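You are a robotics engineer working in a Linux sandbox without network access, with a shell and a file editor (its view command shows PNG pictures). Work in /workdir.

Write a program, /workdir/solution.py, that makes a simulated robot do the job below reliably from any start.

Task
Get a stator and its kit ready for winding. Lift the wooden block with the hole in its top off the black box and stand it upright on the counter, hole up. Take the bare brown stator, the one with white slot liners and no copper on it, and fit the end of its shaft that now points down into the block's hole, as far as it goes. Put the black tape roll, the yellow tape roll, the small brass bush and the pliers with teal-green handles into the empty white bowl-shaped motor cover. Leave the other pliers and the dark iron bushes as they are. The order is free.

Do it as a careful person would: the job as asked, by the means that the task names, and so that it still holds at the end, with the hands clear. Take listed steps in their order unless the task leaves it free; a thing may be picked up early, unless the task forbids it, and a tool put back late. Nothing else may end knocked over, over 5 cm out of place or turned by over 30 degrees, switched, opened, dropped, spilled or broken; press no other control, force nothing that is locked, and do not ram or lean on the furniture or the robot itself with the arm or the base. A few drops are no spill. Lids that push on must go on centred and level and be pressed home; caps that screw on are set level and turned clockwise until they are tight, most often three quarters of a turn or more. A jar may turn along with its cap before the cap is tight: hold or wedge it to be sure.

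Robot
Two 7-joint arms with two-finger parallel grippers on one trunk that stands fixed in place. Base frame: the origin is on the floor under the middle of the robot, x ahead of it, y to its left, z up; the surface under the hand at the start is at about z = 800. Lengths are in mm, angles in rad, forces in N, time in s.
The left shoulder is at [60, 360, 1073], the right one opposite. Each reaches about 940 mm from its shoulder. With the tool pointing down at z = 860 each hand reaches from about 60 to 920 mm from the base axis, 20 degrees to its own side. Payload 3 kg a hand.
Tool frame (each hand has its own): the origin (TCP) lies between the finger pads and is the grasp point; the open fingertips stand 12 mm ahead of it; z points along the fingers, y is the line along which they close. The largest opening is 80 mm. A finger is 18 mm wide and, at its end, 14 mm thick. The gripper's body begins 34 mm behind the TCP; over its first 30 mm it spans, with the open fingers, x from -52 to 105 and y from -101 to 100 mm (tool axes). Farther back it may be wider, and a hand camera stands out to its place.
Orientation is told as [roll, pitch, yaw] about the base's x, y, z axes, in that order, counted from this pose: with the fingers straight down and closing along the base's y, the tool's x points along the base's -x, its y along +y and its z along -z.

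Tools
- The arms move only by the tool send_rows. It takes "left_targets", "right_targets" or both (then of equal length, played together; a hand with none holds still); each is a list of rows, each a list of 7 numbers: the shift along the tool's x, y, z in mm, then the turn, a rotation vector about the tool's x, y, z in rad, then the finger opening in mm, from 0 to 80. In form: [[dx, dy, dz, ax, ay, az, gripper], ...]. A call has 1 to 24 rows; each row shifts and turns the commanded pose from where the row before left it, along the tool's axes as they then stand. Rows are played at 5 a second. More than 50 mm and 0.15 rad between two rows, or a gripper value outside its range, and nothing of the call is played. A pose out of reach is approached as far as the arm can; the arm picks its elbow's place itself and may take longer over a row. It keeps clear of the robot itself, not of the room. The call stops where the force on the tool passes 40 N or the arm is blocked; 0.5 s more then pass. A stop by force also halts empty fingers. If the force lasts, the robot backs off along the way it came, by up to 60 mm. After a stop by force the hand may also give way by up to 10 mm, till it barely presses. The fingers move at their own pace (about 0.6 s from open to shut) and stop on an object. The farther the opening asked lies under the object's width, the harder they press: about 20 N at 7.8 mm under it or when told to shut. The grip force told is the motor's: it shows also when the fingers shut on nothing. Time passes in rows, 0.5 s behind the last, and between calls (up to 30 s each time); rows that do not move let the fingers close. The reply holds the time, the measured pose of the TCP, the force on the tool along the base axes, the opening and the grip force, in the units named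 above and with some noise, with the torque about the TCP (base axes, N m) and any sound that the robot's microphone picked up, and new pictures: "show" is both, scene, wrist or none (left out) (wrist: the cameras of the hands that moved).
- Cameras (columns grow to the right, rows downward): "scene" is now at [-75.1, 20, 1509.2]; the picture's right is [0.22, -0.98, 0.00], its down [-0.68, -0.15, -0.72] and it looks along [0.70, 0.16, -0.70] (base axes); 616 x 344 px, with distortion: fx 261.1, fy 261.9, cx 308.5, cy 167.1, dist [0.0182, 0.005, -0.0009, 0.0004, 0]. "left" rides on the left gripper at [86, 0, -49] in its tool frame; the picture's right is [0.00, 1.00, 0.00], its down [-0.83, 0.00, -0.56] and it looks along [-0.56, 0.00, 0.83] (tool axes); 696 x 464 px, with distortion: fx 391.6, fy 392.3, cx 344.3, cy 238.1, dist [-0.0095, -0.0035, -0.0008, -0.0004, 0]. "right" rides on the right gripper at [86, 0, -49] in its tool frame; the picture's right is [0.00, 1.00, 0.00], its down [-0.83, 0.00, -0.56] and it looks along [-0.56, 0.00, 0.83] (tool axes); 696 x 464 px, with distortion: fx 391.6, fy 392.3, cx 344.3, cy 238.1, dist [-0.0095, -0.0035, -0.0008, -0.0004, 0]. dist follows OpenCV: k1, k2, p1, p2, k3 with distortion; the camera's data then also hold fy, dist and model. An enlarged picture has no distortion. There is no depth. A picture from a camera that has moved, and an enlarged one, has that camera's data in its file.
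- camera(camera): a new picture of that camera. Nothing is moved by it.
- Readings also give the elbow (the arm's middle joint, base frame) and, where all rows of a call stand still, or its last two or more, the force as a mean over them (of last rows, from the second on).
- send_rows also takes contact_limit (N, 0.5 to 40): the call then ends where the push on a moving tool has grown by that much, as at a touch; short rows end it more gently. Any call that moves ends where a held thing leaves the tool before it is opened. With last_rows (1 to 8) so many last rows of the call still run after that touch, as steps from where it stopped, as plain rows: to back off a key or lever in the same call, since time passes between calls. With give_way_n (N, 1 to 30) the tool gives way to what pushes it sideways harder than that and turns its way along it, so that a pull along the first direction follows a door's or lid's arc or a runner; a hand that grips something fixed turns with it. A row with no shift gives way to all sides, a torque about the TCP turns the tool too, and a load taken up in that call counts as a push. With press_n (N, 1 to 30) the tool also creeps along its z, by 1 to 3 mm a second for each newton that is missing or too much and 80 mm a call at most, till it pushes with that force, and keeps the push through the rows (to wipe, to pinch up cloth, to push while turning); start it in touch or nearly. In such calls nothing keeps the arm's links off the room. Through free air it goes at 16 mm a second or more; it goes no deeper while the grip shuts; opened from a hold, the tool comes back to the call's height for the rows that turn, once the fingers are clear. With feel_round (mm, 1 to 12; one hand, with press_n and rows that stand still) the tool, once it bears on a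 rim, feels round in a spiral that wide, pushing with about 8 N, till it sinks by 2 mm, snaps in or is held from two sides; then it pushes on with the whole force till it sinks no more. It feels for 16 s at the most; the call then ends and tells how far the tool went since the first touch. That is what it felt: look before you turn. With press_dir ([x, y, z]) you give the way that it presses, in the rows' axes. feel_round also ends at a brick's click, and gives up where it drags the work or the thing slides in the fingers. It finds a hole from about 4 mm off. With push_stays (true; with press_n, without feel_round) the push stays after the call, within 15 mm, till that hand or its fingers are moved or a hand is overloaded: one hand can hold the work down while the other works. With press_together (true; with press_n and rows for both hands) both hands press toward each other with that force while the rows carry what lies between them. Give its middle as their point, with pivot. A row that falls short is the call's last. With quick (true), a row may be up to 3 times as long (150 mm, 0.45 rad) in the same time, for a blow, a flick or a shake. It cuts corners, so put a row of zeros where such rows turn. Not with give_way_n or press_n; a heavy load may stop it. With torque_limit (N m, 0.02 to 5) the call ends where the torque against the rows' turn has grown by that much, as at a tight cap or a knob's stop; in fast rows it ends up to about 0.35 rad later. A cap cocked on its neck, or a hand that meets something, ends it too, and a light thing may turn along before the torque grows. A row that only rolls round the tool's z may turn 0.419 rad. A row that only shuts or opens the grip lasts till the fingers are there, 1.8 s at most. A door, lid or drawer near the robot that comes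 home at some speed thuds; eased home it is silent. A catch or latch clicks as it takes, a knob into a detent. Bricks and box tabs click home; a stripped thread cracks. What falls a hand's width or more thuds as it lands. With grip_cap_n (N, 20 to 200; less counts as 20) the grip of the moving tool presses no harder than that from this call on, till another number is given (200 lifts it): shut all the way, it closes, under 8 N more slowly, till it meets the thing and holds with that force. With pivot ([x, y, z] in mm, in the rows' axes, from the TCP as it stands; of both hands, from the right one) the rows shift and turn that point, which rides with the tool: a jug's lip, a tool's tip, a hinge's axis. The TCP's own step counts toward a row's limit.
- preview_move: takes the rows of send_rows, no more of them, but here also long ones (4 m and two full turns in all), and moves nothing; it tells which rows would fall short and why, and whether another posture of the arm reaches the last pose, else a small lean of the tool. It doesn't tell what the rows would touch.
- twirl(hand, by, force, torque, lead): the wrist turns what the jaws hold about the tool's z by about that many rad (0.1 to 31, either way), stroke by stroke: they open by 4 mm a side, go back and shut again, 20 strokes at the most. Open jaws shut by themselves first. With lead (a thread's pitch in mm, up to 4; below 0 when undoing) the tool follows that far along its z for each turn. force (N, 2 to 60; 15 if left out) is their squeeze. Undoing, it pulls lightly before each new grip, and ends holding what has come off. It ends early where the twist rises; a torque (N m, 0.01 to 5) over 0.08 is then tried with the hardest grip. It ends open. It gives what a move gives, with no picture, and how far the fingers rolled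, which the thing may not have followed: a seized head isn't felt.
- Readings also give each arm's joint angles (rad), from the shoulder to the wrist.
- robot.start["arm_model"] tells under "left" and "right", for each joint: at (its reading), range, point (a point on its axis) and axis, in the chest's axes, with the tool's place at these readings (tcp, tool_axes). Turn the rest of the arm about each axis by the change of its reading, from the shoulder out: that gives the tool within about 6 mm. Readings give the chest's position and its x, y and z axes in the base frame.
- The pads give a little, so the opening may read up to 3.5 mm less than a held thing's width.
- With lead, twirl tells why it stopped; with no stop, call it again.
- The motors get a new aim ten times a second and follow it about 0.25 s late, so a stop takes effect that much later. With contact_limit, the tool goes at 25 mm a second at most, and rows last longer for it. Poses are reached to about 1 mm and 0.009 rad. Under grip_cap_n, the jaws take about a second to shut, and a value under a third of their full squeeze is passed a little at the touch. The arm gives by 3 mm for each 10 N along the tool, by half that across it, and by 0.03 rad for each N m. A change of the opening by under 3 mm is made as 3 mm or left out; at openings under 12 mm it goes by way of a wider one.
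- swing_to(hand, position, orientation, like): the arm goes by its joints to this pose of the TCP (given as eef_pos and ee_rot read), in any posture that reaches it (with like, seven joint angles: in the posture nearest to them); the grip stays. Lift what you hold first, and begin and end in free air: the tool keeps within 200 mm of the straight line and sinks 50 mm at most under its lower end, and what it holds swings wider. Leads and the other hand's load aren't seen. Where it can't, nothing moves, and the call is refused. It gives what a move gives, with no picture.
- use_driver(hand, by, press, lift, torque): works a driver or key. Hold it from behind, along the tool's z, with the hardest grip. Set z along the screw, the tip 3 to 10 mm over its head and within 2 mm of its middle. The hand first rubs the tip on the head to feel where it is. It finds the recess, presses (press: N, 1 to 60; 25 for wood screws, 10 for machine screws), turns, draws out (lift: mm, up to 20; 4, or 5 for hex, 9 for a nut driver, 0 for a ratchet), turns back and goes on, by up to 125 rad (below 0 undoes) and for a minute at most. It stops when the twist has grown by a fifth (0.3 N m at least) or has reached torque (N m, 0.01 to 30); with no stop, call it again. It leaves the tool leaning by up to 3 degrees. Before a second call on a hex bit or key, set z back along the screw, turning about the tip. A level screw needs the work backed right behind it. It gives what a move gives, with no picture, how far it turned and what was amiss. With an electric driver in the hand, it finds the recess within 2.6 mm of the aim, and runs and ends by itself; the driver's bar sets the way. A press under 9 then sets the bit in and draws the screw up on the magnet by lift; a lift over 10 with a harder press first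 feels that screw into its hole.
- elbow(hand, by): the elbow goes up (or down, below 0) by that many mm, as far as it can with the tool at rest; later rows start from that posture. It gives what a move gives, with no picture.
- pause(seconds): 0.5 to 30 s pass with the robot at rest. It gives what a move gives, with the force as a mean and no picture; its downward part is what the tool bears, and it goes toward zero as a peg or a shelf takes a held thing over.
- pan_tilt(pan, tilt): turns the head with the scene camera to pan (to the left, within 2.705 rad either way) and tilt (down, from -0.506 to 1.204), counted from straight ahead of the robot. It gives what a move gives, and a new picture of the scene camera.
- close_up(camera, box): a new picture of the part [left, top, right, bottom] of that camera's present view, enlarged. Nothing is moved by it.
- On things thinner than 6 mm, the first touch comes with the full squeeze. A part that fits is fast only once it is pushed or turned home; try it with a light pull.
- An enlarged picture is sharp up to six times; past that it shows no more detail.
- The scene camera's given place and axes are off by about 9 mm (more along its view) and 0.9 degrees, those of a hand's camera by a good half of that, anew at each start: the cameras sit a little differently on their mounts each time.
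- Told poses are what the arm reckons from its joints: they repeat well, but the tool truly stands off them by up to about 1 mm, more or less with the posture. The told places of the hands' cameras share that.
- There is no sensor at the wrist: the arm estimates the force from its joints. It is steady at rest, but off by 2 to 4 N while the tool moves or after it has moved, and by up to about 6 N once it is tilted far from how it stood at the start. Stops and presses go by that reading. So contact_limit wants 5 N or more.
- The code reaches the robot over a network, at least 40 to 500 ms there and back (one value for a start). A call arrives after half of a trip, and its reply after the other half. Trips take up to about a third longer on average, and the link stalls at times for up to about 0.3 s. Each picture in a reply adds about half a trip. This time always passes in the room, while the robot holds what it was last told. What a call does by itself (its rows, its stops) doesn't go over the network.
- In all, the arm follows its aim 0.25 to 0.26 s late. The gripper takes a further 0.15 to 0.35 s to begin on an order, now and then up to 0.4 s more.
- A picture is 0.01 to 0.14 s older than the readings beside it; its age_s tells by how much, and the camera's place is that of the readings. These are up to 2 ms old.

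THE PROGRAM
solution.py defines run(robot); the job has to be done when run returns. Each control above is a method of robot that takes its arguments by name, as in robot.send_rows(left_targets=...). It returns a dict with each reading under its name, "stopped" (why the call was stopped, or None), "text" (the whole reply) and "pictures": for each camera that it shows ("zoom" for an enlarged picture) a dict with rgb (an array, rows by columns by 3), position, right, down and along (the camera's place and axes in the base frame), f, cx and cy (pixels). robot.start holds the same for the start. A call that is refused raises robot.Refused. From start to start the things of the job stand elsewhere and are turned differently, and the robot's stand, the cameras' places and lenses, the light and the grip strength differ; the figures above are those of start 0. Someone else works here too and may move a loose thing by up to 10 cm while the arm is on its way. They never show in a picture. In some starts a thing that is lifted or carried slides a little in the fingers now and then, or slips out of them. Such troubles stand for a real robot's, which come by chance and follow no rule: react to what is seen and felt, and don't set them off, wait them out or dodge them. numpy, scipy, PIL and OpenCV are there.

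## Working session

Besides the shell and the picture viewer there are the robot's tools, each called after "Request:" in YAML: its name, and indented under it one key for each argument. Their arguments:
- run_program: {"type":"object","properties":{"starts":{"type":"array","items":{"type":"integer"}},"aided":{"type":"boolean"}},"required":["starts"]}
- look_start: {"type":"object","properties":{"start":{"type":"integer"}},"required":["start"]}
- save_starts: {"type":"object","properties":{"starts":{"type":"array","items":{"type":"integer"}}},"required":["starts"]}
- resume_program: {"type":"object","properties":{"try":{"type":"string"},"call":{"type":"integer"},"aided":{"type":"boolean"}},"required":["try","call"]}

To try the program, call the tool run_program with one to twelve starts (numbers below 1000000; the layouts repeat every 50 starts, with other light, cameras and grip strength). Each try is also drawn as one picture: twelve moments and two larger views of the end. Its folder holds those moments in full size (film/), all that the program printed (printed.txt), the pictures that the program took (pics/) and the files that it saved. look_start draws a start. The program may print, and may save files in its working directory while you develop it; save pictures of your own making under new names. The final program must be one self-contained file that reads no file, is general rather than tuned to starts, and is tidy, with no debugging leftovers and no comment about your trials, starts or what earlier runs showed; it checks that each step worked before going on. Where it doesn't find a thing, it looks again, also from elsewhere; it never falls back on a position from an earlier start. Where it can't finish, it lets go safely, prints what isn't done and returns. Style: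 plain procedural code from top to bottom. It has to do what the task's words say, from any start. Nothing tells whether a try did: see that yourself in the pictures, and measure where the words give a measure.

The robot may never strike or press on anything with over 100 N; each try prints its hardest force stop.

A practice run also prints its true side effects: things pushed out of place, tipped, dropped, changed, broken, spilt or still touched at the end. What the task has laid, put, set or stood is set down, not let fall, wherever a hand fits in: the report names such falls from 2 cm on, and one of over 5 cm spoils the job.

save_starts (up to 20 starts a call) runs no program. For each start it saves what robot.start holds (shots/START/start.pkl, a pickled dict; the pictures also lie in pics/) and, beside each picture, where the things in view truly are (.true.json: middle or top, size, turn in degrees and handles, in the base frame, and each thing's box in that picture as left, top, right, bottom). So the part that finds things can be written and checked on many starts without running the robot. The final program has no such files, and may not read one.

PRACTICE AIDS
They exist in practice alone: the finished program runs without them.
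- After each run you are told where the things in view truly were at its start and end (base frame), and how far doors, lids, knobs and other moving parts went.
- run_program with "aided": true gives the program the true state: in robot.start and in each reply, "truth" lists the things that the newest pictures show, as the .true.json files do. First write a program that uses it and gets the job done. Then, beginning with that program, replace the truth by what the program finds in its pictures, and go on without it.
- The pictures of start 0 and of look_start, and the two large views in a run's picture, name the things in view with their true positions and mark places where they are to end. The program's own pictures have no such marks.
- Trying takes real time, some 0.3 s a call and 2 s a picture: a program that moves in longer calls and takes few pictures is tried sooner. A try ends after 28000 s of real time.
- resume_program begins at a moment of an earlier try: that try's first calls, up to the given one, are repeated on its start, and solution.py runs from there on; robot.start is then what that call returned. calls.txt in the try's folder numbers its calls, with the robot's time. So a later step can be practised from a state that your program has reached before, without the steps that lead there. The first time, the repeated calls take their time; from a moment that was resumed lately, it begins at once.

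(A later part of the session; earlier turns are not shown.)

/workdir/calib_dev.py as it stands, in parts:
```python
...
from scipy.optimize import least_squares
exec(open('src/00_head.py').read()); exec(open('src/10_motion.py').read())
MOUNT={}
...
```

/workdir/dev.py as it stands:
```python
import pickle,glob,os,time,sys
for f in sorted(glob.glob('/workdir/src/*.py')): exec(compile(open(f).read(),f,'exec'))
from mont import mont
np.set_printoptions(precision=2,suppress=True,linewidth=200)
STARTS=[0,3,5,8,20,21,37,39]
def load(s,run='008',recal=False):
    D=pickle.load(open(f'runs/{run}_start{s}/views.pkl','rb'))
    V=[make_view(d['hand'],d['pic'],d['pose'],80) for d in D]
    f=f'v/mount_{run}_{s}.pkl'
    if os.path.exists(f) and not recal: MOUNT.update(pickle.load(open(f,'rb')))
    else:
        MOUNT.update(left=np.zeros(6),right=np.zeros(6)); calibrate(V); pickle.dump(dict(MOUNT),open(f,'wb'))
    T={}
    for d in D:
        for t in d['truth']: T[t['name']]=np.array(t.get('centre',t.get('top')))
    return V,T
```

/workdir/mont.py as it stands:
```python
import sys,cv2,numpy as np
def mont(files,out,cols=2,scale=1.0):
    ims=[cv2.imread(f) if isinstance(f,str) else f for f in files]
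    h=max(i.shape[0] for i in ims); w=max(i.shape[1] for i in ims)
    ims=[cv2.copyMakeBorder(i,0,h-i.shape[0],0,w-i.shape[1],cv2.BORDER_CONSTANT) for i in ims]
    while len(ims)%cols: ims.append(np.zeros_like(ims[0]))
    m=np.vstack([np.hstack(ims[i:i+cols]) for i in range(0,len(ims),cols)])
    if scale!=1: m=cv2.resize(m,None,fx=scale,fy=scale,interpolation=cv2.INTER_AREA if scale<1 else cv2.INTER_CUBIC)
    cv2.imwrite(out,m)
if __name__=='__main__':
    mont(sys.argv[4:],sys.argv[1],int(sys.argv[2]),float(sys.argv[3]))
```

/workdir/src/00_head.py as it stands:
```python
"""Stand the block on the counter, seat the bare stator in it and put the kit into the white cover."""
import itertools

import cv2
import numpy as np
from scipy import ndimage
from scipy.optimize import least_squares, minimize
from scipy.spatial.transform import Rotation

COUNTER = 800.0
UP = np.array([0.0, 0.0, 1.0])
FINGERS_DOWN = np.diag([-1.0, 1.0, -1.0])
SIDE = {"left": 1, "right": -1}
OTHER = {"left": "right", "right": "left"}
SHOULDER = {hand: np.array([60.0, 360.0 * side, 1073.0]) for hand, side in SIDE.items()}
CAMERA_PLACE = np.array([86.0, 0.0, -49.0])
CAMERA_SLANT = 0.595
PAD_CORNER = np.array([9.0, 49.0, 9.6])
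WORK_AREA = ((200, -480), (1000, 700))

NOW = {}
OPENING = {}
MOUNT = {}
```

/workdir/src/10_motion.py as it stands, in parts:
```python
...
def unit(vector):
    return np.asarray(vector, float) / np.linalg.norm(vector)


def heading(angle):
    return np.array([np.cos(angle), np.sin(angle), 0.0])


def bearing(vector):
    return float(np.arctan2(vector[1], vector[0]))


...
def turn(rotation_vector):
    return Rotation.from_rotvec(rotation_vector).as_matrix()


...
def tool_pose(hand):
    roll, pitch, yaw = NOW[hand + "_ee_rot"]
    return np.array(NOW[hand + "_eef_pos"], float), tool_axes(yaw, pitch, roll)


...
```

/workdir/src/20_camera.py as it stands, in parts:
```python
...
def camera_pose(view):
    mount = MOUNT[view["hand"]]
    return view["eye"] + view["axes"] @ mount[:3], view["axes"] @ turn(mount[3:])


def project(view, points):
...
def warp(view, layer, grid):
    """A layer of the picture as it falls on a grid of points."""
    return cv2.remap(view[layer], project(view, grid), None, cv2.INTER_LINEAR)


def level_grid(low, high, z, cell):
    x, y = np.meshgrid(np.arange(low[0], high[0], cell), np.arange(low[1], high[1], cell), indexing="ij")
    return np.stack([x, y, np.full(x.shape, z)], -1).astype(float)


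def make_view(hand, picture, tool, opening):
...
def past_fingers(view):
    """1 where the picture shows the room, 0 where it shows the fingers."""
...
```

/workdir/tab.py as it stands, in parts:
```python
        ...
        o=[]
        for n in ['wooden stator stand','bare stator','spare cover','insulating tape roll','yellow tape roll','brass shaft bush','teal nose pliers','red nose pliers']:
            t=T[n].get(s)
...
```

View /workdir/v/a.png

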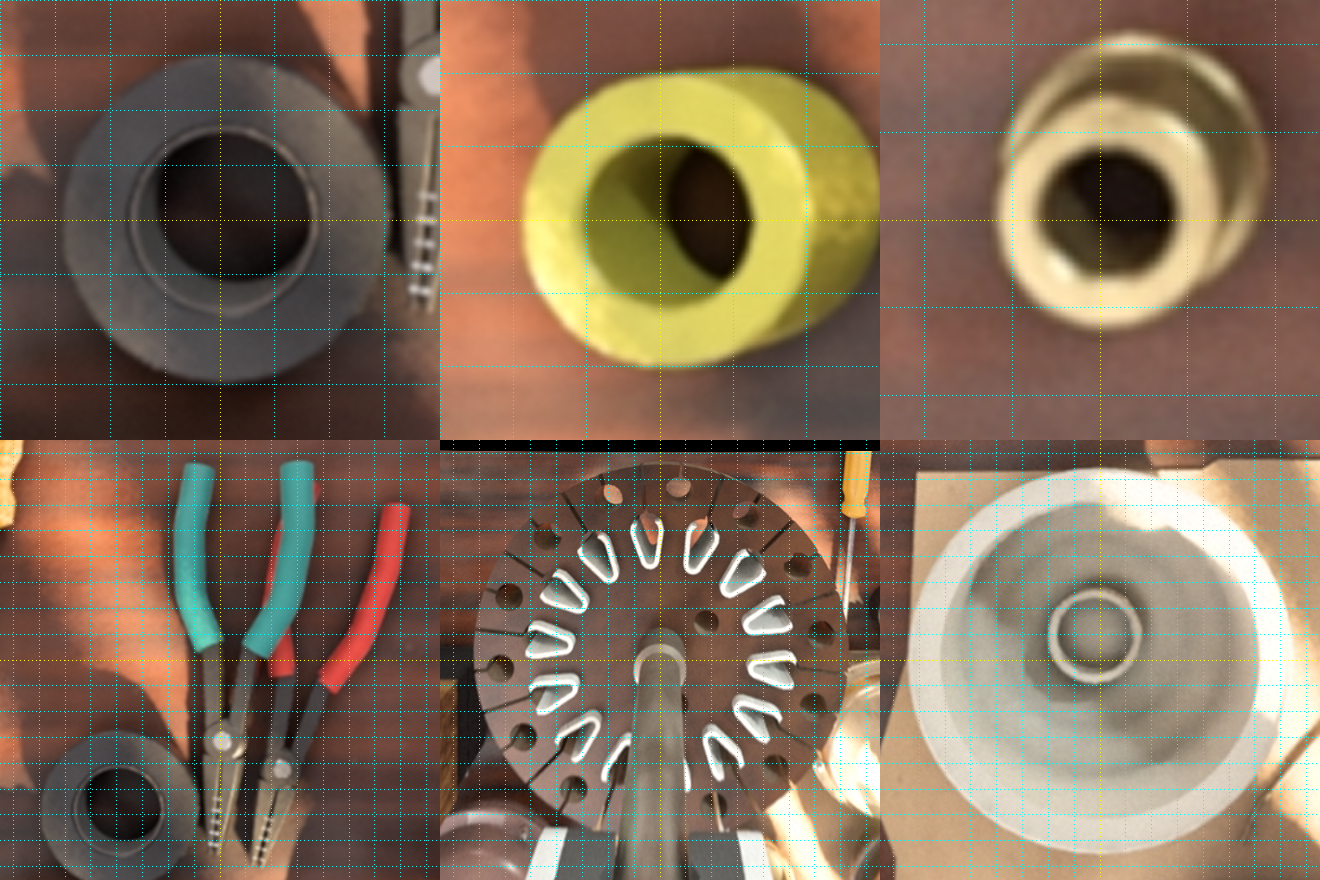

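```bash
cd /workdir; python3 - <<'E'
s=open('src/00_head.py').read()
s=s.replace("\nNOW = {}",'''
BLOCK_HALF = np.array([80.0, 60.0, 50.0])
BOX_HEIGHT = 55.0
HOLE_RADIUS, HOLE_DEPTH = 12.0, 31.0
CORE_RADIUS, CORE_THICKNESS = 76.0, 26.0
SHAFT_ABOVE, SHAFT_BELOW = 81.0, 64.0
STATOR_LEAN = 0.54
# Rings: inner and outer radius of the top face, and its height over the counter.
RINGS = {"black tape": (16.5, 30.0, 18.0), "yellow tape": (11.7, 20.0, 18.0),
         "bush": (7.6, 13.0, 14.0), "cover": (61.0, 74.5, 63.0)}
# The middle line of a pliers' handle, from the widest place: x toward the nose, y across.
HANDLE_LINE = np.array([[-27, 19.2], [-12, 20.3], [0, 20.5], [10, 20.0], [20, 17.8], [32, 13.6], [43, 9.7]])
HANDLE_RADIUS, NOSE = 5.8, 125.0

NOW = {}''')
open('src/00_head.py','w').write(s)
E
cat > src/30_find.py <<'E'
# ---------------------------------------------------------------- finding the things

def ramp(value, zero, one):
    return np.clip((value - zero) / (one - zero), 0, 1)


def add_layers(view):
    """For each pixel, how well its colour suits each thing, from 0 to 1."""
    view["room"] = past_fingers(view)
    view["log"] = np.log(cv2.GaussianBlur(view["rgb"].astype(np.float32), (0, 0), 0.7) + 8)
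    r, g, b = cv2.split(view["log"])
    red, warm = r - g, g - b
    light = g - np.percentile(g, 60)
    grey = ramp(np.abs(red - 0.03), 0.15, 0.09) * ramp(np.abs(warm - 0.02), 0.17, 0.11)
    view["counter"] = ramp(red - 0.9 * warm, 0.03, 0.07) * ramp(red, 0.1, 0.14) * ramp(red, 0.7, 0.6)
    view["black tape"] = grey * ramp(light, 0.25, -0.05)
    view["yellow tape"] = ramp(warm, 0.3, 0.45) * ramp(np.abs(red - 0.04), 0.16, 0.1)
    view["bush"] = ramp(warm - red, 0.02, 0.1) * ramp(warm, 0.55, 0.42) * ramp(red, -0.05, 0.0)
    view["cover"] = ramp(np.abs(red - 0.01), 0.12, 0.07) * ramp(warm, 0.17, 0.11) * ramp(light, -0.1, 0.15)
    view["block"] = ramp(red, 0.04, 0.1) * ramp(red - warm, 0.2, 0.12) * ramp(light, -0.6, -0.3)
    view["pliers"] = ramp(red, -0.1, -0.4) * ramp(warm, 0.3, 0.2) * ramp(warm, -0.15, -0.05) * ramp(light, -1.2, -0.8)


def ring_points(radius, step):
    angles = np.linspace(0, 2 * np.pi, int(2 * np.pi * radius / step) + 1, endpoint=False)
    return radius * np.c_[np.cos(angles), np.sin(angles)], angles


def stencil(points, weights, cell):
    """A filter kernel that takes the weighted mean over the points."""
    half = int(np.abs(points).max() / cell) + 1
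    kernel = np.zeros((2 * half + 1, 2 * half + 1), np.float32)
    np.add.at(kernel, tuple(np.rint(points / cell).astype(int).T + half), weights)
    return kernel / len(points)


def plan_view(views, layer, grid):
    """The mean colour match and the mean edge direction (as a doubled angle) on a level grid."""
    cell = grid[1, 0, 0] - grid[0, 0, 0]
    total, count = np.zeros((3, *grid.shape[:2]), np.float32), np.zeros(grid.shape[:2], np.float32)
    for view in views:
        pixels = project(view, grid)
        room, colour, log = (cv2.remap(view[k], pixels, None, cv2.INTER_LINEAR) for k in ("room", layer, "log"))
        room = cv2.erode(np.floor(room + 0.01), np.ones((5, 5)))
        dx, dy = np.gradient(cv2.GaussianBlur(log, (0, 0), 0.7), cell, axis=(0, 1))
        power = (dx * dx + dy * dy).sum(2)
        power = cv2.dilate(power, np.ones((5, 5))) / 2 + power / 2 + 0.002
        total += room * np.array([colour, (dx * dx - dy * dy).sum(2) / power, (2 * dx * dy).sum(2) / power])
        count += room
    return total / np.maximum(count, 1 + 0.08 * (len(views) - 1))


def outline_match(plan, points, normals, cell):
    return (cv2.filter2D(plan[1], -1, stencil(points, np.cos(2 * normals), cell), borderType=0)
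            + cv2.filter2D(plan[2], -1, stencil(points, np.sin(2 * normals), cell), borderType=0))


def colour_match(plan, radii, cell):
    points = np.vstack([ring_points(radius, cell / 2)[0] for radius in radii])
    return cv2.filter2D(plan[0], -1, stencil(points, 1.0, cell), borderType=0)


def peak(score, grid):
    index = np.unravel_index(np.argmax(score), score.shape)
    return float(score[index]), grid[index]


def around(point, reach):
    return np.asarray(point[:2]) - reach, np.asarray(point[:2]) + reach


def find_ring(views, name, area):
    """A tape roll, the bush or the cover, by the two circles and the colour of its top face."""
    inner, outer, height = RINGS[name]
    for cell in (1.5, 0.5):
        grid = level_grid(np.subtract(area[0], outer), np.add(area[1], outer), COUNTER + height, cell)
        plan = plan_view(views, name, grid)
        hole, rim = (np.maximum(outline_match(plan, *ring_points(r, cell / 2), cell), 0) for r in (inner, outer))
        score = np.sqrt(hole * rim) * colour_match(plan, np.linspace(inner + 1.5, outer - 1.5, 3), cell)
        best, place = peak(cv2.GaussianBlur(score, (0, 0), 0.5 / cell), grid)
        area = around(place, 6)
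    return {"score": best, "at": place}


def block_outline(yaw, step):
    points, normals = [], []
    for quarter in range(4):
        out, along = np.roll(BLOCK_HALF[:2], quarter)
        angle = yaw + quarter * np.pi / 2
        for shift in np.arange(-along + 2, along - 2, step):
            points.append((heading(angle) * out + heading(angle + np.pi / 2) * shift)[:2])
            normals.append(angle)
    return np.array(points), np.array(normals)


def find_block(views, name, area):
    """The block, on the box or on the counter, by the dark hole and the outline of its top."""
    found = []
    for top in (COUNTER + 2 * BLOCK_HALF[2], COUNTER + 2 * BLOCK_HALF[2] + BOX_HEIGHT):
        window = area
        for cell in (1.5, 0.5):
            grid = level_grid(np.subtract(window[0], 105), np.add(window[1], 105), top, cell)
            plan = plan_view(views, name, grid)
            wood = colour_match(plan, (20, 35, 50), cell) - 0.5 * colour_match(plan, (4, 8), cell)
            score = outline_match(plan, *ring_points(HOLE_RADIUS, cell / 2), cell) * np.maximum(wood, 0)
            hole, place = peak(cv2.GaussianBlur(score, (0, 0), 0.5 / cell), grid)
            window = around(place, 0)
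        edges = ndimage.gaussian_filter(plan[1] + 1j * plan[2], 1.5)
        yaws, sides = np.arange(0, np.pi, 0.006), []
        points, normals = block_outline(0.0, 2.0)
        for yaw in yaws:
            spots = (points @ turn(UP * yaw)[:2, :2].T + place[:2] - grid[0, 0, :2]) / cell
            sides.append((ndimage.map_coordinates(edges, spots.T, order=1) * np.exp(-2j * (normals + yaw))).real.mean())
        found.append({"score": np.sqrt(max(hole * max(sides), 0)), "at": place, "yaw": yaws[np.argmax(sides)]})
    return max(found, key=lambda block: block["score"])
E
cat > t2.py <<'E'
exec(open('dev.py').read())
TN={'black tape':'insulating tape roll','yellow tape':'yellow tape roll','bush':'brass shaft bush','cover':'spare cover','block':'wooden stator stand'}
_peak=peak; second=[]
def peak(score,grid):
    b,p=_peak(score,grid)
    if grid[1,0,0]-grid[0,0,0]>1:
        s=score.copy(); s[np.linalg.norm(grid[...,:2]-p[:2],axis=2)<25]=0; b2,p2=_peak(s,grid); second.append('%.2f/%.2f@%d,%d'%(b,b2,*p2[:2]))
    return b,p
for s in STARTS:
    V,T=load(s)
    for v in V: add_layers(v)
    o=[];t=time.time()
    for n,tn in TN.items():
        second.clear(); f=(find_block if n=='block' else find_ring)(V,n,WORK_AREA)
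        o.append('%s %.2f (%.1f,%.1f) %s'%(n[:5],f['score'],*(f['at']-T[tn])[:2],second[-1])+(' %.1f'%np.degrees(f['yaw']) if 'yaw' in f else ''))
    print(s,' | '.join(o),'%.1fs'%(time.time()-t))
E
python3 t2.py
```

```text
0 black 0.36 (0.5,0.5) 0.35/0.10@435,654 | yello 0.71 (0.5,0.5) 0.70/0.03@295,353 | bush 0.56 (0.0,1.5) 0.52/0.12@803,528 | cover 0.43 (-1.0,1.0) 0.46/0.09@622,90 | block 0.48 (0.0,2.0) 0.57/0.10@719,202 89.7 8.1s
3 black 0.41 (0.5,0.0) 0.37/0.12@525,495 | yello 0.60 (0.5,0.0) 0.60/0.03@244,451 | bush 0.62 (0.5,0.5) 0.57/0.08@739,522 | cover 0.44 (0.5,-0.5) 0.47/0.09@572,87 | block 0.59 (1.5,0.0) 0.67/0.09@302,475 90.1 8.7s
5 black 0.44 (-0.5,0.5) 0.43/0.10@638,70 | yello 0.70 (-1.5,0.5) 0.70/0.05@294,350 | bush 0.60 (-1.5,1.0) 0.55/0.10@787,524 | cover 0.43 (-2.0,1.0) 0.47/0.09@619,87 | block 0.53 (-1.5,1.0) 0.61/0.09@719,201 90.1 8.6s
8 black 0.41 (0.0,0.0) 0.39/0.10@758,-270 | yello 0.71 (0.0,0.0) 0.70/0.03@316,257 | bush 0.59 (0.0,0.0) 0.55/0.27@1001,522 | cover 0.40 (-2.0,0.0) 0.40/0.10@814,77 | block 0.06 (152.5,397.0) 0.10/0.08@813,97 130.3 8.7s
20 black 0.40 (-0.5,0.0) 0.38/0.11@671,609 | yello 0.71 (-0.5,-0.5) 0.70/0.03@300,371 | bush 0.58 (-0.5,0.0) 0.59/0.11@619,131 | cover 0.40 (-0.5,-0.5) 0.43/0.07@604,536 | block 0.55 (0.0,0.0) 0.61/0.10@801,390 90.1 8.2s
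21 black 0.40 (0.5,-1.0) 0.38/0.09@437,651 | yello 0.75 (1.0,-1.5) 0.75/0.02@301,353 | bush 0.58 (0.0,-0.5) 0.56/0.08@805,524 | cover 0.42 (0.0,-1.0) 0.45/0.08@622,87 | block 0.53 (0.5,-1.5) 0.60/0.09@323,477 90.1 8.0s
37 black 0.37 (0.5,-1.0) 0.36/0.12@590,69 | yello 0.65 (0.5,-1.0) 0.64/0.02@247,320 | bush 0.46 (-0.5,-1.5) 0.47/0.09@742,519 | cover 0.37 (0.0,-1.5) 0.40/0.08@572,89 | block 0.61 (-0.5,-1.5) 0.69/0.08@302,477 90.1 8.3s
39 black 0.43 (0.5,1.0) 0.41/0.09@575,505 | yello 0.72 (0.5,1.0) 0.74/0.03@322,284 | bush 0.63 (0.5,2.5) 0.61/0.15@790,524 | cover 0.38 (-1.0,2.0) 0.43/0.08@622,90 | block 0.58 (0.0,2.0) 0.64/0.10@780,372 90.1 9.0s
```

```bash
cd /workdir; python3 - <<'E'
s=open('src/30_find.py').read()
s=s.replace('''ramp(light, -1.2, -0.8)
''','''ramp(light, -1.2, -0.8)
    thin = cv2.morphologyEx(b, cv2.MORPH_TOPHAT, cv2.getStructuringElement(cv2.MORPH_ELLIPSE, (13, 13)))
    view["stator"] = ramp(thin, 0.15, 0.9) * ramp(np.abs(red), 0.16, 0.07) * ramp(light, 0.0, 0.4)
''')
s=s.replace('''"""The mean colour match and the mean edge direction (as a doubled angle) on a level grid."""''','''"""Means over the views on a level grid: colour match, edge direction (a doubled angle), brightness."""''')
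s=s.replace("np.zeros((3, *grid","np.zeros((4, *grid")
s=s.replace("total += room * np.array([colour, (dx * dx - dy * dy).sum(2) / power, (2 * dx * dy).sum(2) / power])","total += room * np.array([colour, (dx * dx - dy * dy).sum(2) / power,\n                                  (2 * dx * dy).sum(2) / power, log[..., 1] - 4.5])")
s=s.replace('''def colour_match(plan, radii, cell):
    points = np.vstack([ring_points(radius, cell / 2)[0] for radius in radii])
    return cv2.filter2D(plan[0], -1,''','''def ring_mean(layer, radii, cell):
    points = np.vstack([ring_points(radius, cell / 2)[0] for radius in radii])
    return cv2.filter2D(layer, -1,''').replace("colour_match(plan,","ring_mean(plan[0],")
s=s.replace('''        best, place = peak(cv2.GaussianBlur(score, (0, 0), 0.5 / cell), grid)
        area =''','''        if name == "bush":
            score *= ramp(ring_mean(plan[3], (10,), cell) - ring_mean(plan[3], (2, 5), cell), 0.1, 0.5)
        best, place = peak(cv2.GaussianBlur(score, (0, 0), 0.5 / cell), grid)
        area =''')
s+='''

def pixel_values(layer, pixels, outside=0.0):
    flat = pixels.reshape(-1, 2)
    return ndimage.map_coordinates(layer, flat.T[::-1], order=1, cval=outside).reshape(pixels.shape[:-1])


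def handle_points(inset, widen=0.0):
    x = np.linspace(HANDLE_LINE[0, 0] + inset, HANDLE_LINE[-1, 0] - inset, 24)
    y = np.interp(x, *HANDLE_LINE.T) + widen
    return np.c_[np.r_[x, x], np.r_[y, -y], np.zeros(2 * len(x))]


def find_pliers(views, name, area):
    """The teal pliers by the curves of their handles; "at" is midway between these at their widest."""
    cell = 2.0
    grid = level_grid(np.subtract(area[0], 60), np.add(area[1], 60), COUNTER + 12, cell)
    teal = plan_view(views, name, grid)[0]
    points = np.vstack([handle_points(0, widen) for widen in (-3, 0, 3, -11, 11)])
    weights = np.repeat([1, 1, 1, -0.5, -0.5], len(points) // 5)
    _, place, yaw = max(((*peak(cv2.filter2D(teal, -1, stencil((points @ turn(UP * yaw).T)[:, :2], weights, cell),
                                             borderType=0), grid), yaw)
                         for yaw in np.arange(-np.pi, np.pi, 0.13)), key=lambda match: match[0])
    line = handle_points(HANDLE_RADIUS - 2)
    views = [v for v in views if pixel_values(v["room"], project(v, place + line @ turn(UP * yaw).T)).mean() > 0.95]
    if not views:
        return {"score": 0.0}
    depths = []
    for view in views:
        mask = view[name] > 0.5
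        inside, outside = (cv2.distanceTransform(m.astype(np.uint8), cv2.DIST_L2, 0) for m in (mask, ~mask))
        eye, axes = camera_pose(view)
        scale = (place - eye) @ axes[:, 2] / view["focal"][0]
        depths.append(cv2.GaussianBlur(np.clip((inside - outside) * scale, -20, 20), (0, 0), 1.5 / scale))

    def middle_depths(x):
        spots = x[:3] + line @ Rotation.from_euler("xyz", x[3:] / 30).as_matrix().T
        return np.array([pixel_values(d, project(v, spots), -20) for v, d in zip(views, depths)])

    def misses(x):
        resting = COUNTER + HANDLE_RADIUS + HANDLE_LINE[2, 1] * abs(np.sin(x[3] / 30))
        return np.r_[(HANDLE_RADIUS + 1 - middle_depths(x)).ravel(), 0.5 * (x[2] - resting), 0.15 * x[3], x[4]]

    fits = [minimize(lambda x: np.log1p(misses(x) ** 2 / 25).sum(), [*place, roll, 0, 30 * yaw],
                     method="BFGS", options={"eps": 0.02, "maxiter": 30}) for roll in (-6, 6)]
    x = min(fits, key=lambda fit: fit.fun).x
    return {"score": float(np.median(ramp(middle_depths(x), 0, 3).mean(1))) ** 4, "at": x[:3],
            "roll": x[3] / 30, "yaw": x[5] / 30}


def liner_points(spin):
    outline = np.array([[r, side * w, 0] for r, w in LINER for side in (-1, 1)])
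    return np.vstack([outline @ turn(UP * (spin + 2 * np.pi * i / LINERS)).T for i in range(LINERS)])


def fit_stator(views, places, leans):
    """Of these poses, take the one where the liners show their rhythm best, and refine it."""
    angles = np.linspace(0, 2 * np.pi, 4 * LINERS, endpoint=False)
    circle = np.array([[heading(a) * r for r in (35, 42, 49)] for a in angles])
    spots = places[:, None, None, None] + np.array([circle @ turn(lean).T for lean in leans])
    blurred = [cv2.GaussianBlur(view["stator"], (0, 0), 1.2) for view in views]
    seen = sum(pixel_values(layer, project(view, spots)).mean(-1) for view, layer in zip(views, blurred))
    rhythm = seen @ np.exp(1j * LINERS * angles)
    i, j = np.unravel_index(np.argmax(np.abs(rhythm)), rhythm.shape)
    liners, gaps = (liner_points((np.angle(rhythm[i, j]) + shift) / LINERS) for shift in (0, np.pi))

    def whiteness(x, points):
        spots = places[i] + x[:3] + points @ (turn(x[3:] / 40) @ turn(leans[j])).T
        return np.array([pixel_values(layer, project(view, spots)).mean() for view, layer in zip(views, blurred)])

    x = minimize(lambda x: -100 * whiteness(x, liners).mean(), np.zeros(6), method="BFGS",
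                 options={"eps": 0.02, "maxiter": 40}).x
    return {"score": float(np.max(whiteness(x, liners) - whiteness(x, gaps))), "at": places[i] + x[:3],
            "axis": turn(x[3:] / 40) @ turn(leans[j]) @ UP}


def find_stator(views, name, area):
    """The bare stator as it lies on its rim and shaft; "at" is the middle of the core's upper face."""
    cell = 2.0
    grid = level_grid(np.subtract(area[0], 70), np.add(area[1], 70), COUNTER + 58, cell)
    white = plan_view(views, name, grid)[0]
    score = ring_mean(white, (34, 39, 44), cell) - 1.5 * ring_mean(white, (18, 62, 68), cell)
    leans = [heading(a) * STATOR_LEAN for a in np.arange(0, 2 * np.pi, np.pi / 12)]
    found = []
    for _ in range(3):
        place = peak(score, grid)[1]
        score[np.linalg.norm(grid - place, axis=2) < 40] = -1
        found.append(fit_stator(views, level_grid(*around(place, 13), place[2], 2.5).reshape(-1, 3), leans))
    return max(found, key=lambda stator: stator["score"])
'''
open('src/30_find.py','w').write(s)
s=open('src/00_head.py').read()
s=s.replace("STATOR_LEAN = 0.54\n","STATOR_LEAN = 0.54\n# One side of a slot liner: distance from the shaft, and half its width there.\nLINERS, LINER = 14, ((34, 1.0), (37, 2.8), (41, 3.7), (45, 4.6), (49, 5.5), (51.5, 3.5))\n")
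open('src/00_head.py','w').write(s)
E
cat > t3.py <<'E'
exec(open('dev.py').read())
ims=[]
for s in STARTS:
    V,T=load(s)
    for v in V: add_layers(v)
    t=time.time(); p=find_pliers(V,'pliers',WORK_AREA); t1=time.time(); f=find_stator(V,'stator',WORK_AREA)
    print(s,'pl %.2f'%p['score'],p['at']-T['teal nose pliers'],np.degrees([p['roll'],p['yaw']]),'st %.2f'%f['score'],f['at']-T['bare stator'],np.degrees([np.arccos(f['axis'][2]),bearing(f['axis'])]),'%.1f %.1f'%(t1-t,time.time()-t1))
V,T=load(0)
def lv(f,h):
    d=pickle.load(open(f,'rb')); NOW.update(d['S']); v=make_view(h,d['pic'],tool_pose(h),NOW[h+'_finger_gap']); add_layers(v); return v
for n in ['004_start0/st_top','004_start0/st_side','006_start0/s0','006_start0/s2']:
    v=lv(f'runs/{n}.pkl','right')
    f=find_stator([v],'stator',around(T['bare stator'],100)) if 's2' not in n else fit_stator([v],level_grid(*around(v['tool'][0],10),v['tool'][0][2]-65,2.5).reshape(-1,3),[UP*0])
    print(n,f,v['tool'][0])
    A=turn(unit(np.cross(UP,f['axis']))*np.arccos(f['axis'][2]))
    g=level_grid((25,-15),(60,15),0,.1)
    m=np.mean([warp(v,'stator',f['at']+g@(A@turn(UP*k*2*np.pi/14)).T) for k in range(14)],0)
    sp=max(np.arange(0,.449,.005),key=lambda a:pixel_values(v['stator'],project(v,f['at']+liner_points(a)@A.T)).mean())
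    m=np.mean([warp(v,'stator',f['at']+g@(A@turn(UP*(sp+k*2*np.pi/14))).T) for k in range(14)],0)
    m=cv2.cvtColor((m*255).astype(np.uint8),cv2.COLOR_GRAY2BGR)
    for r,w in LINER:
        for sg in(-1,1): cv2.circle(m,(int((15+sg*w)*10),int((r-25)*10)),3,(0,0,255),-1)
    ims.append(m)
for n in [['pl_top'],['pl_front'],['pl_top','pl_front']]:
    p=find_pliers([lv(f'runs/004_start0/{k}.pkl','left') for k in n],'pliers',WORK_AREA); print(n,p)
mont(ims,'v/a.png',4,.6)
E
python3 t3.py
```

```text
0 pl 1.00 [-45.8   13.93   6.3 ] [20.38 -5.13] st 0.24 [  0.57   7.15 -10.2 ] [ 30.43 -90.07] 1.7 4.5
3 pl 1.00 [-45.87  12.86   5.57] [19.39 -5.1 ] st 0.24 [  0.77   5.87 -10.07] [ 30.39 -89.51] 2.5 4.4
5 pl 1.00 [-46.89  13.16   6.52] [18.82 -4.97] st 0.26 [-0.79  7.2  -8.63] [ 30.26 -90.19] 1.8 4.2
8 pl 1.00 [-45.37  13.41   5.3 ] [19.02 -4.13] st 0.26 [  0.2    6.43 -10.38] [ 30.26 -91.2 ] 1.5 3.9
20 pl 1.00 [-46.83  13.07   5.75] [19.44 -5.61] st 0.26 [ -0.29   6.02 -10.31] [ 29.89 -89.58] 1.6 3.7
21 pl 1.00 [-45.41  12.05   5.88] [18.69 -4.9 ] st 0.24 [  0.29   4.58 -10.46] [ 30.23 -89.87] 1.6 3.7
37 pl 1.00 [-45.75  12.59   4.44] [18.14 -4.97] st 0.24 [  0.39   5.   -10.42] [ 30.27 -88.84] 1.5 4.0
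39 pl 1.00 [-45.7   13.88   7.38] [19.92 -4.93] st 0.26 [ 0.51  6.82 -9.4 ] [ 30.4 -90.5] 2.2 4.6
004_start0/st_top {'score': 0.3213652968406677, 'at': array([392.31,  96.62, 863.94]), 'axis': array([-0.01, -0.52,  0.86])} [ 435.4   90.6 1028.9]
004_start0/st_side {'score': 0.34007272124290466, 'at': array([390.38,  88.88, 863.34]), 'axis': array([-0.  , -0.51,  0.86])} [ 353.6   -9.1 1030.1]
006_start0/s0 {'score': 0.35809338092803955, 'at': array([389.74,  91.9 , 862.53]), 'axis': array([-0.  , -0.52,  0.86])} [392.   10.8 998.8]
006_start0/s2 {'score': 0.28385376930236816, 'at': array([ 390.42,   62.25, 1045.5 ]), 'axis': array([-0.01, -0.  ,  1.  ])} [ 393.1   60.7 1112.8]
['pl_top'] {'score': 1.0, 'at': array([403.53, 378.78, 810.9 ]), 'roll': np.float64(0.10441763876063782), 'yaw': np.float64(-0.09147216101600092)}
['pl_front'] {'score': 1.0, 'at': array([400.57, 377.82, 816.58]), 'roll': np.float64(0.2909659072186229), 'yaw': np.float64(-0.08099872405236191)}
['pl_top', 'pl_front'] {'score': 0.9976715480264701, 'at': array([403.52, 378.43, 813.61]), 'roll': np.float64(0.1910957154904408), 'yaw': np.float64(-0.07829820002286668)}
```

View /workdir/v/a.png

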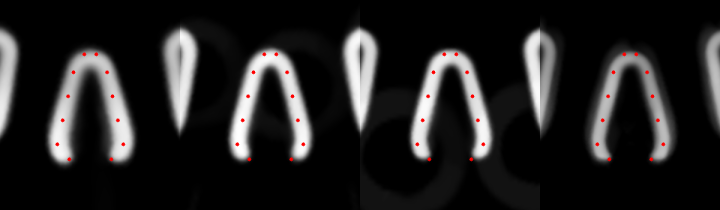

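```bash
cd /workdir; cat >> dev.py <<'E'
def lv(f,h):
    d=pickle.load(open(f,'rb')); NOW.update(d['S']); v=make_view(h,d['pic'],tool_pose(h),NOW[h+'_finger_gap']); add_layers(v); return v
E
cat > t1.py <<'E'
exec(open('dev.py').read())
V,T=load(0)
W=[lv(f'runs/{n}.pkl','right') for n in ['004_start0/st_top','004_start0/st_side','004_start0/st_side2','006_start0/s0']]
L0=np.array(LINER)
for k in (1.02,1.03,1.04):
    LINER=L0*[k,1]
    print(k,[find_stator([v],'stator',around(T['bare stator'],30))['at'] for v in W])
LINER=L0*[1.03,1]
print(find_stator(W,'stator',around(T['bare stator'],30)))
E
python3 t1.py
cat > src/40_room.py <<'E'
# ---------------------------------------------------------------- what stands in the way

def map_ground(views):
    """Learn where the bare counter and flat sheets on it lie: there the views agree."""
    grid = level_grid(*WORK_AREA, COUNTER, MAP_CELL)
    seen = np.array([warp(view, "room", grid) > 0.99 for view in views])
    wood = np.array([cv2.blur(warp(view, "counter", grid), (2, 2)) > 0.5 for view in views]) & seen
    logs = np.ma.array([warp(view, "log", grid) for view in views], mask=np.repeat(~seen[..., None], 3, 3))
    for _ in range(2):
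        offsets = logs - np.ma.median(logs, 0)
        logs -= np.ma.median(offsets.reshape(len(views), -1, 3), 1)[:, None, None]
    offsets = np.abs(logs - np.ma.median(logs, 0)).max(3).filled(1)
    agree = np.array([cv2.blur(offset, (3, 3)) < 0.08 for offset in offsets])
    flat = (agree.sum(0) >= 2) & (agree.sum(0) >= 0.45 * seen.sum(0))
    bare = (wood.sum(0) >= 2) & (wood.sum(0) >= 0.4 * seen.sum(0))
    labels = ndimage.label(ndimage.binary_opening(bare, np.ones((5, 5))))[0]
    top = labels == 1 + np.argmax(np.bincount(labels.ravel(), minlength=2)[1:])
    extent = np.zeros(top.shape, np.uint8)
    if top.any():
        cv2.fillConvexPoly(extent, cv2.convexHull(np.argwhere(top)[:, ::-1].astype(np.int32)), 1)
    ROOM.update(bare=bare & (extent > 0), extent=extent > 0,
                free=np.zeros((MAP_LEVELS, *top.shape), bool))
    for view, ground in zip(views, wood | (agree & flat)):
        carve(view, ground)


def carve(view, ground):
    """The air between a camera and the ground that it sees is free; what is left may be clutter."""
    eye = camera_pose(view)[0]
    foot = (eye[:2] - WORK_AREA[0]) / MAP_CELL
    ground = ndimage.binary_opening(ground & ROOM["extent"], np.ones((2, 2))).astype(np.uint8)
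    for level in range(MAP_LEVELS):
        drop = eye[2] - COUNTER - (level + 0.5) * MAP_STEP
        if drop > 30:
            k = (eye[2] - COUNTER) / drop
            spread = np.array([[k, 0, (1 - k) * foot[1]], [0, k, (1 - k) * foot[0]]])
            ROOM["free"][level] |= cv2.warpAffine(ground, spread, ground.shape[::-1],
                                                  flags=cv2.INTER_NEAREST | cv2.WARP_INVERSE_MAP) > 0
    height = np.zeros(ground.shape)
    for level in range(MAP_LEVELS):
        borne = (height == level * MAP_STEP) | (level * MAP_STEP < 60)
        height[borne & ~ROOM["free"][level] & ROOM["extent"]] = (level + 1) * MAP_STEP
    ROOM["height"] = height
E
sed -i 's/^WORK_AREA = .*/WORK_AREA = ((200, -480), (1050, 760))\nMAP_CELL, MAP_STEP, MAP_LEVELS = 2.5, 6.0, 52/; s/^MOUNT = {}/MOUNT = {}\nROOM = {}/' src/00_head.py
cat > t4.py <<'E'
exec(open('dev.py').read())
ims=[]
for s in (5,37):
    V,T=load(s)
    for v in V: add_layers(v)
    t=time.time(); map_ground(V); print(time.time()-t)
    ims+= [cv2.applyColorMap(np.clip(ROOM['height']*1.3,0,255).astype(np.uint8),cv2.COLORMAP_TURBO)[::-1,::-1], cv2.cvtColor((ROOM['bare']*170+ROOM['extent']*80).astype(np.uint8),cv2.COLOR_GRAY2BGR)[::-1,::-1]]
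mont(ims,'v/a.png',2,1.3)
E
python3 t4.py
```

```text
1.02 [array([392.28,  96.67, 858.89]), array([391.99,  93.07, 858.85]), array([388.92,  74.82, 858.28]), array([391.37,  93.91, 859.  ])]
1.03 [array([392.28,  96.71, 856.21]), array([392.51,  94.43, 857.42]), array([379.52,  56.45, 868.46]), array([392.34,  95.11, 856.84])]
1.04 [array([392.29,  96.74, 854.2 ]), array([393.3 ,  96.48, 855.22]), array([386.39,  71.08, 861.01]), array([392.7 ,  95.59, 855.98])]
{'score': 0.3648655414581299, 'at': array([393.02,  96.22, 855.57]), 'axis': array([-0.  , -0.51,  0.86])}
2.648761510848999
2.0183730125427246
```

View /workdir/v/a.png

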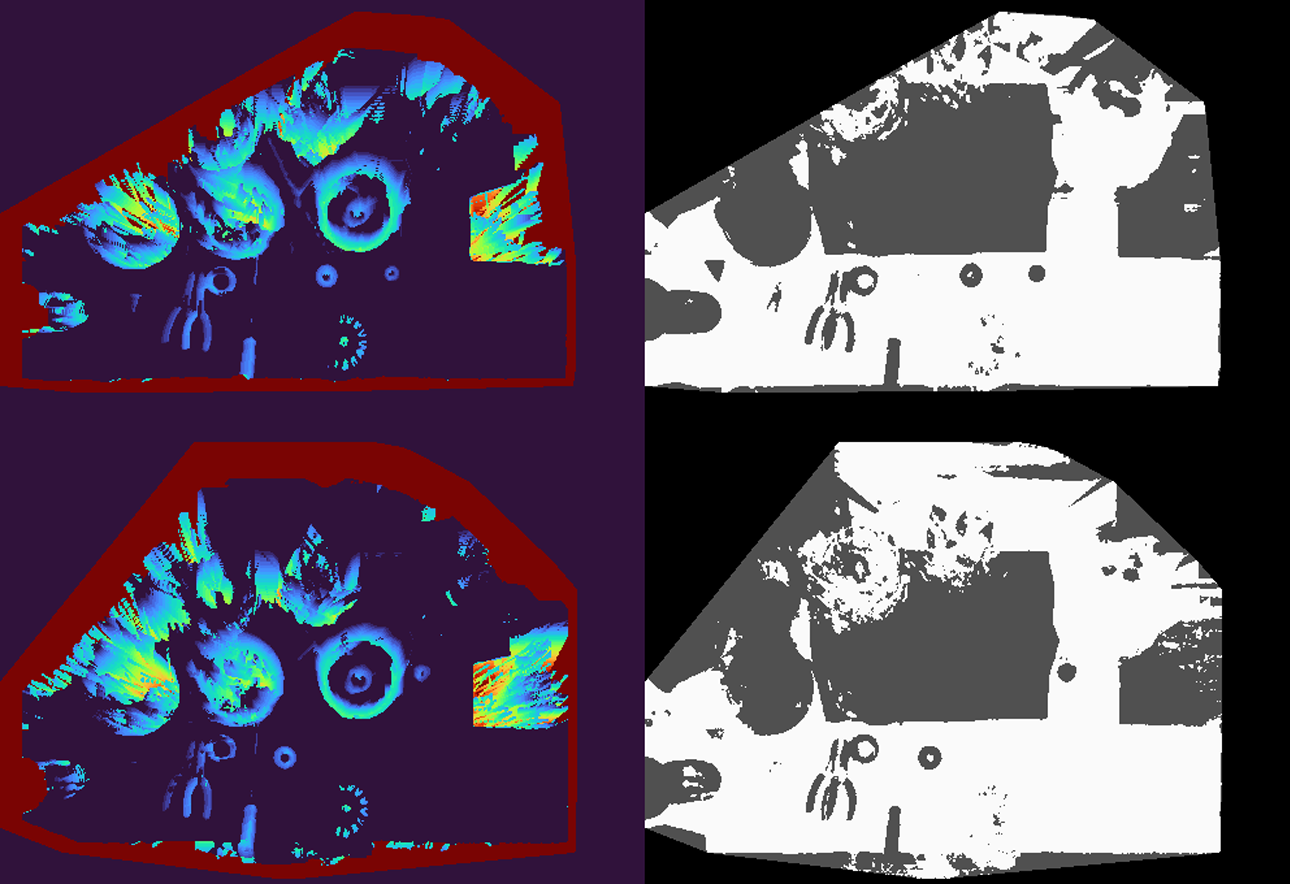

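```bash
cd /workdir; python3 - <<'E'
s=open('src/00_head.py').read()
s=s.replace("((34, 1.0), (37, 2.8), (41, 3.7), (45, 4.6), (49, 5.5), (51.5, 3.5))","((35.1, 1.0), (38.2, 2.8), (42.4, 3.7), (46.5, 4.6), (50.6, 5.5), (53.2, 3.5))").replace("81.0, 64.0","84.5, 60.5")
open('src/00_head.py','w').write(s)
s=open('src/30_find.py').read()
s=s.replace('''    view["counter"] = ramp(red - 0.9 * warm, 0.03, 0.07) * ramp(red, 0.1, 0.14) * ramp(red, 0.7, 0.6)
''','''    reddish = ramp(red - 0.9 * warm, 0.03, 0.07) * ramp(red, 0.1, 0.14) * ramp(red, 0.7, 0.6)
    usual = np.average(g, weights=reddish * (warm < 0.15) + 1e-4)
    view["counter"] = reddish * ramp(g - usual - 7 * np.maximum(warm - 0.1, 0), 0.4, 0.3)
''')
open('src/30_find.py','w').write(s)
s=open('src/40_room.py').read()
s=s[:s.index("    ROOM.update(bare")]+'''    ROOM.update(bare=bare & (extent > 0), extent=extent > 0,
                free=np.zeros((MAP_LEVELS, *top.shape), bool), barred=np.zeros((MAP_LEVELS, *top.shape), int))
    for view, sees, ground in zip(views, seen, (wood & (offsets < 0.2)) | (agree & flat)):
        carve(view, sees, ground)


def carve(view, seen, ground):
    """The air between a camera and the ground that it sees is free; where only other things are seen is clutter."""
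    eye = camera_pose(view)[0]
    foot = (eye[:2] - WORK_AREA[0]) / MAP_CELL
    sight = (seen.astype(np.uint8) + ndimage.binary_opening(ground, np.ones((3, 3)))) * ROOM["extent"]
    height = np.zeros(ground.shape)
    for level in range(MAP_LEVELS):
        drop = eye[2] - COUNTER - (level + 0.5) * MAP_STEP
        if drop > 30:
            k = (eye[2] - COUNTER) / drop
            spread = np.array([[k, 0, (1 - k) * foot[1]], [0, k, (1 - k) * foot[0]]])
            through = cv2.warpAffine(sight, spread, sight.shape[::-1], flags=cv2.INTER_NEAREST | cv2.WARP_INVERSE_MAP)
            ROOM["free"][level] |= through == 2
            ROOM["barred"][level] += through == 1
        borne = (height == level * MAP_STEP) | (level * MAP_STEP < 60)
        height[borne & ~ROOM["free"][level] & (ROOM["barred"][level] >= 2)] = (level + 1) * MAP_STEP
    ROOM["height"] = height
'''
s=s.replace("flat = (agree.sum(0) >= 2) & (agree.sum(0) >= 0.45 * seen.sum(0))","flat = ndimage.binary_opening(agree.sum(0) >= np.maximum(3, 0.5 * seen.sum(0)), np.ones((7, 7)))")
open('src/40_room.py','w').write(s)
E
python3 t4.py
```

```text
2.443814516067505
2.1706771850585938
```

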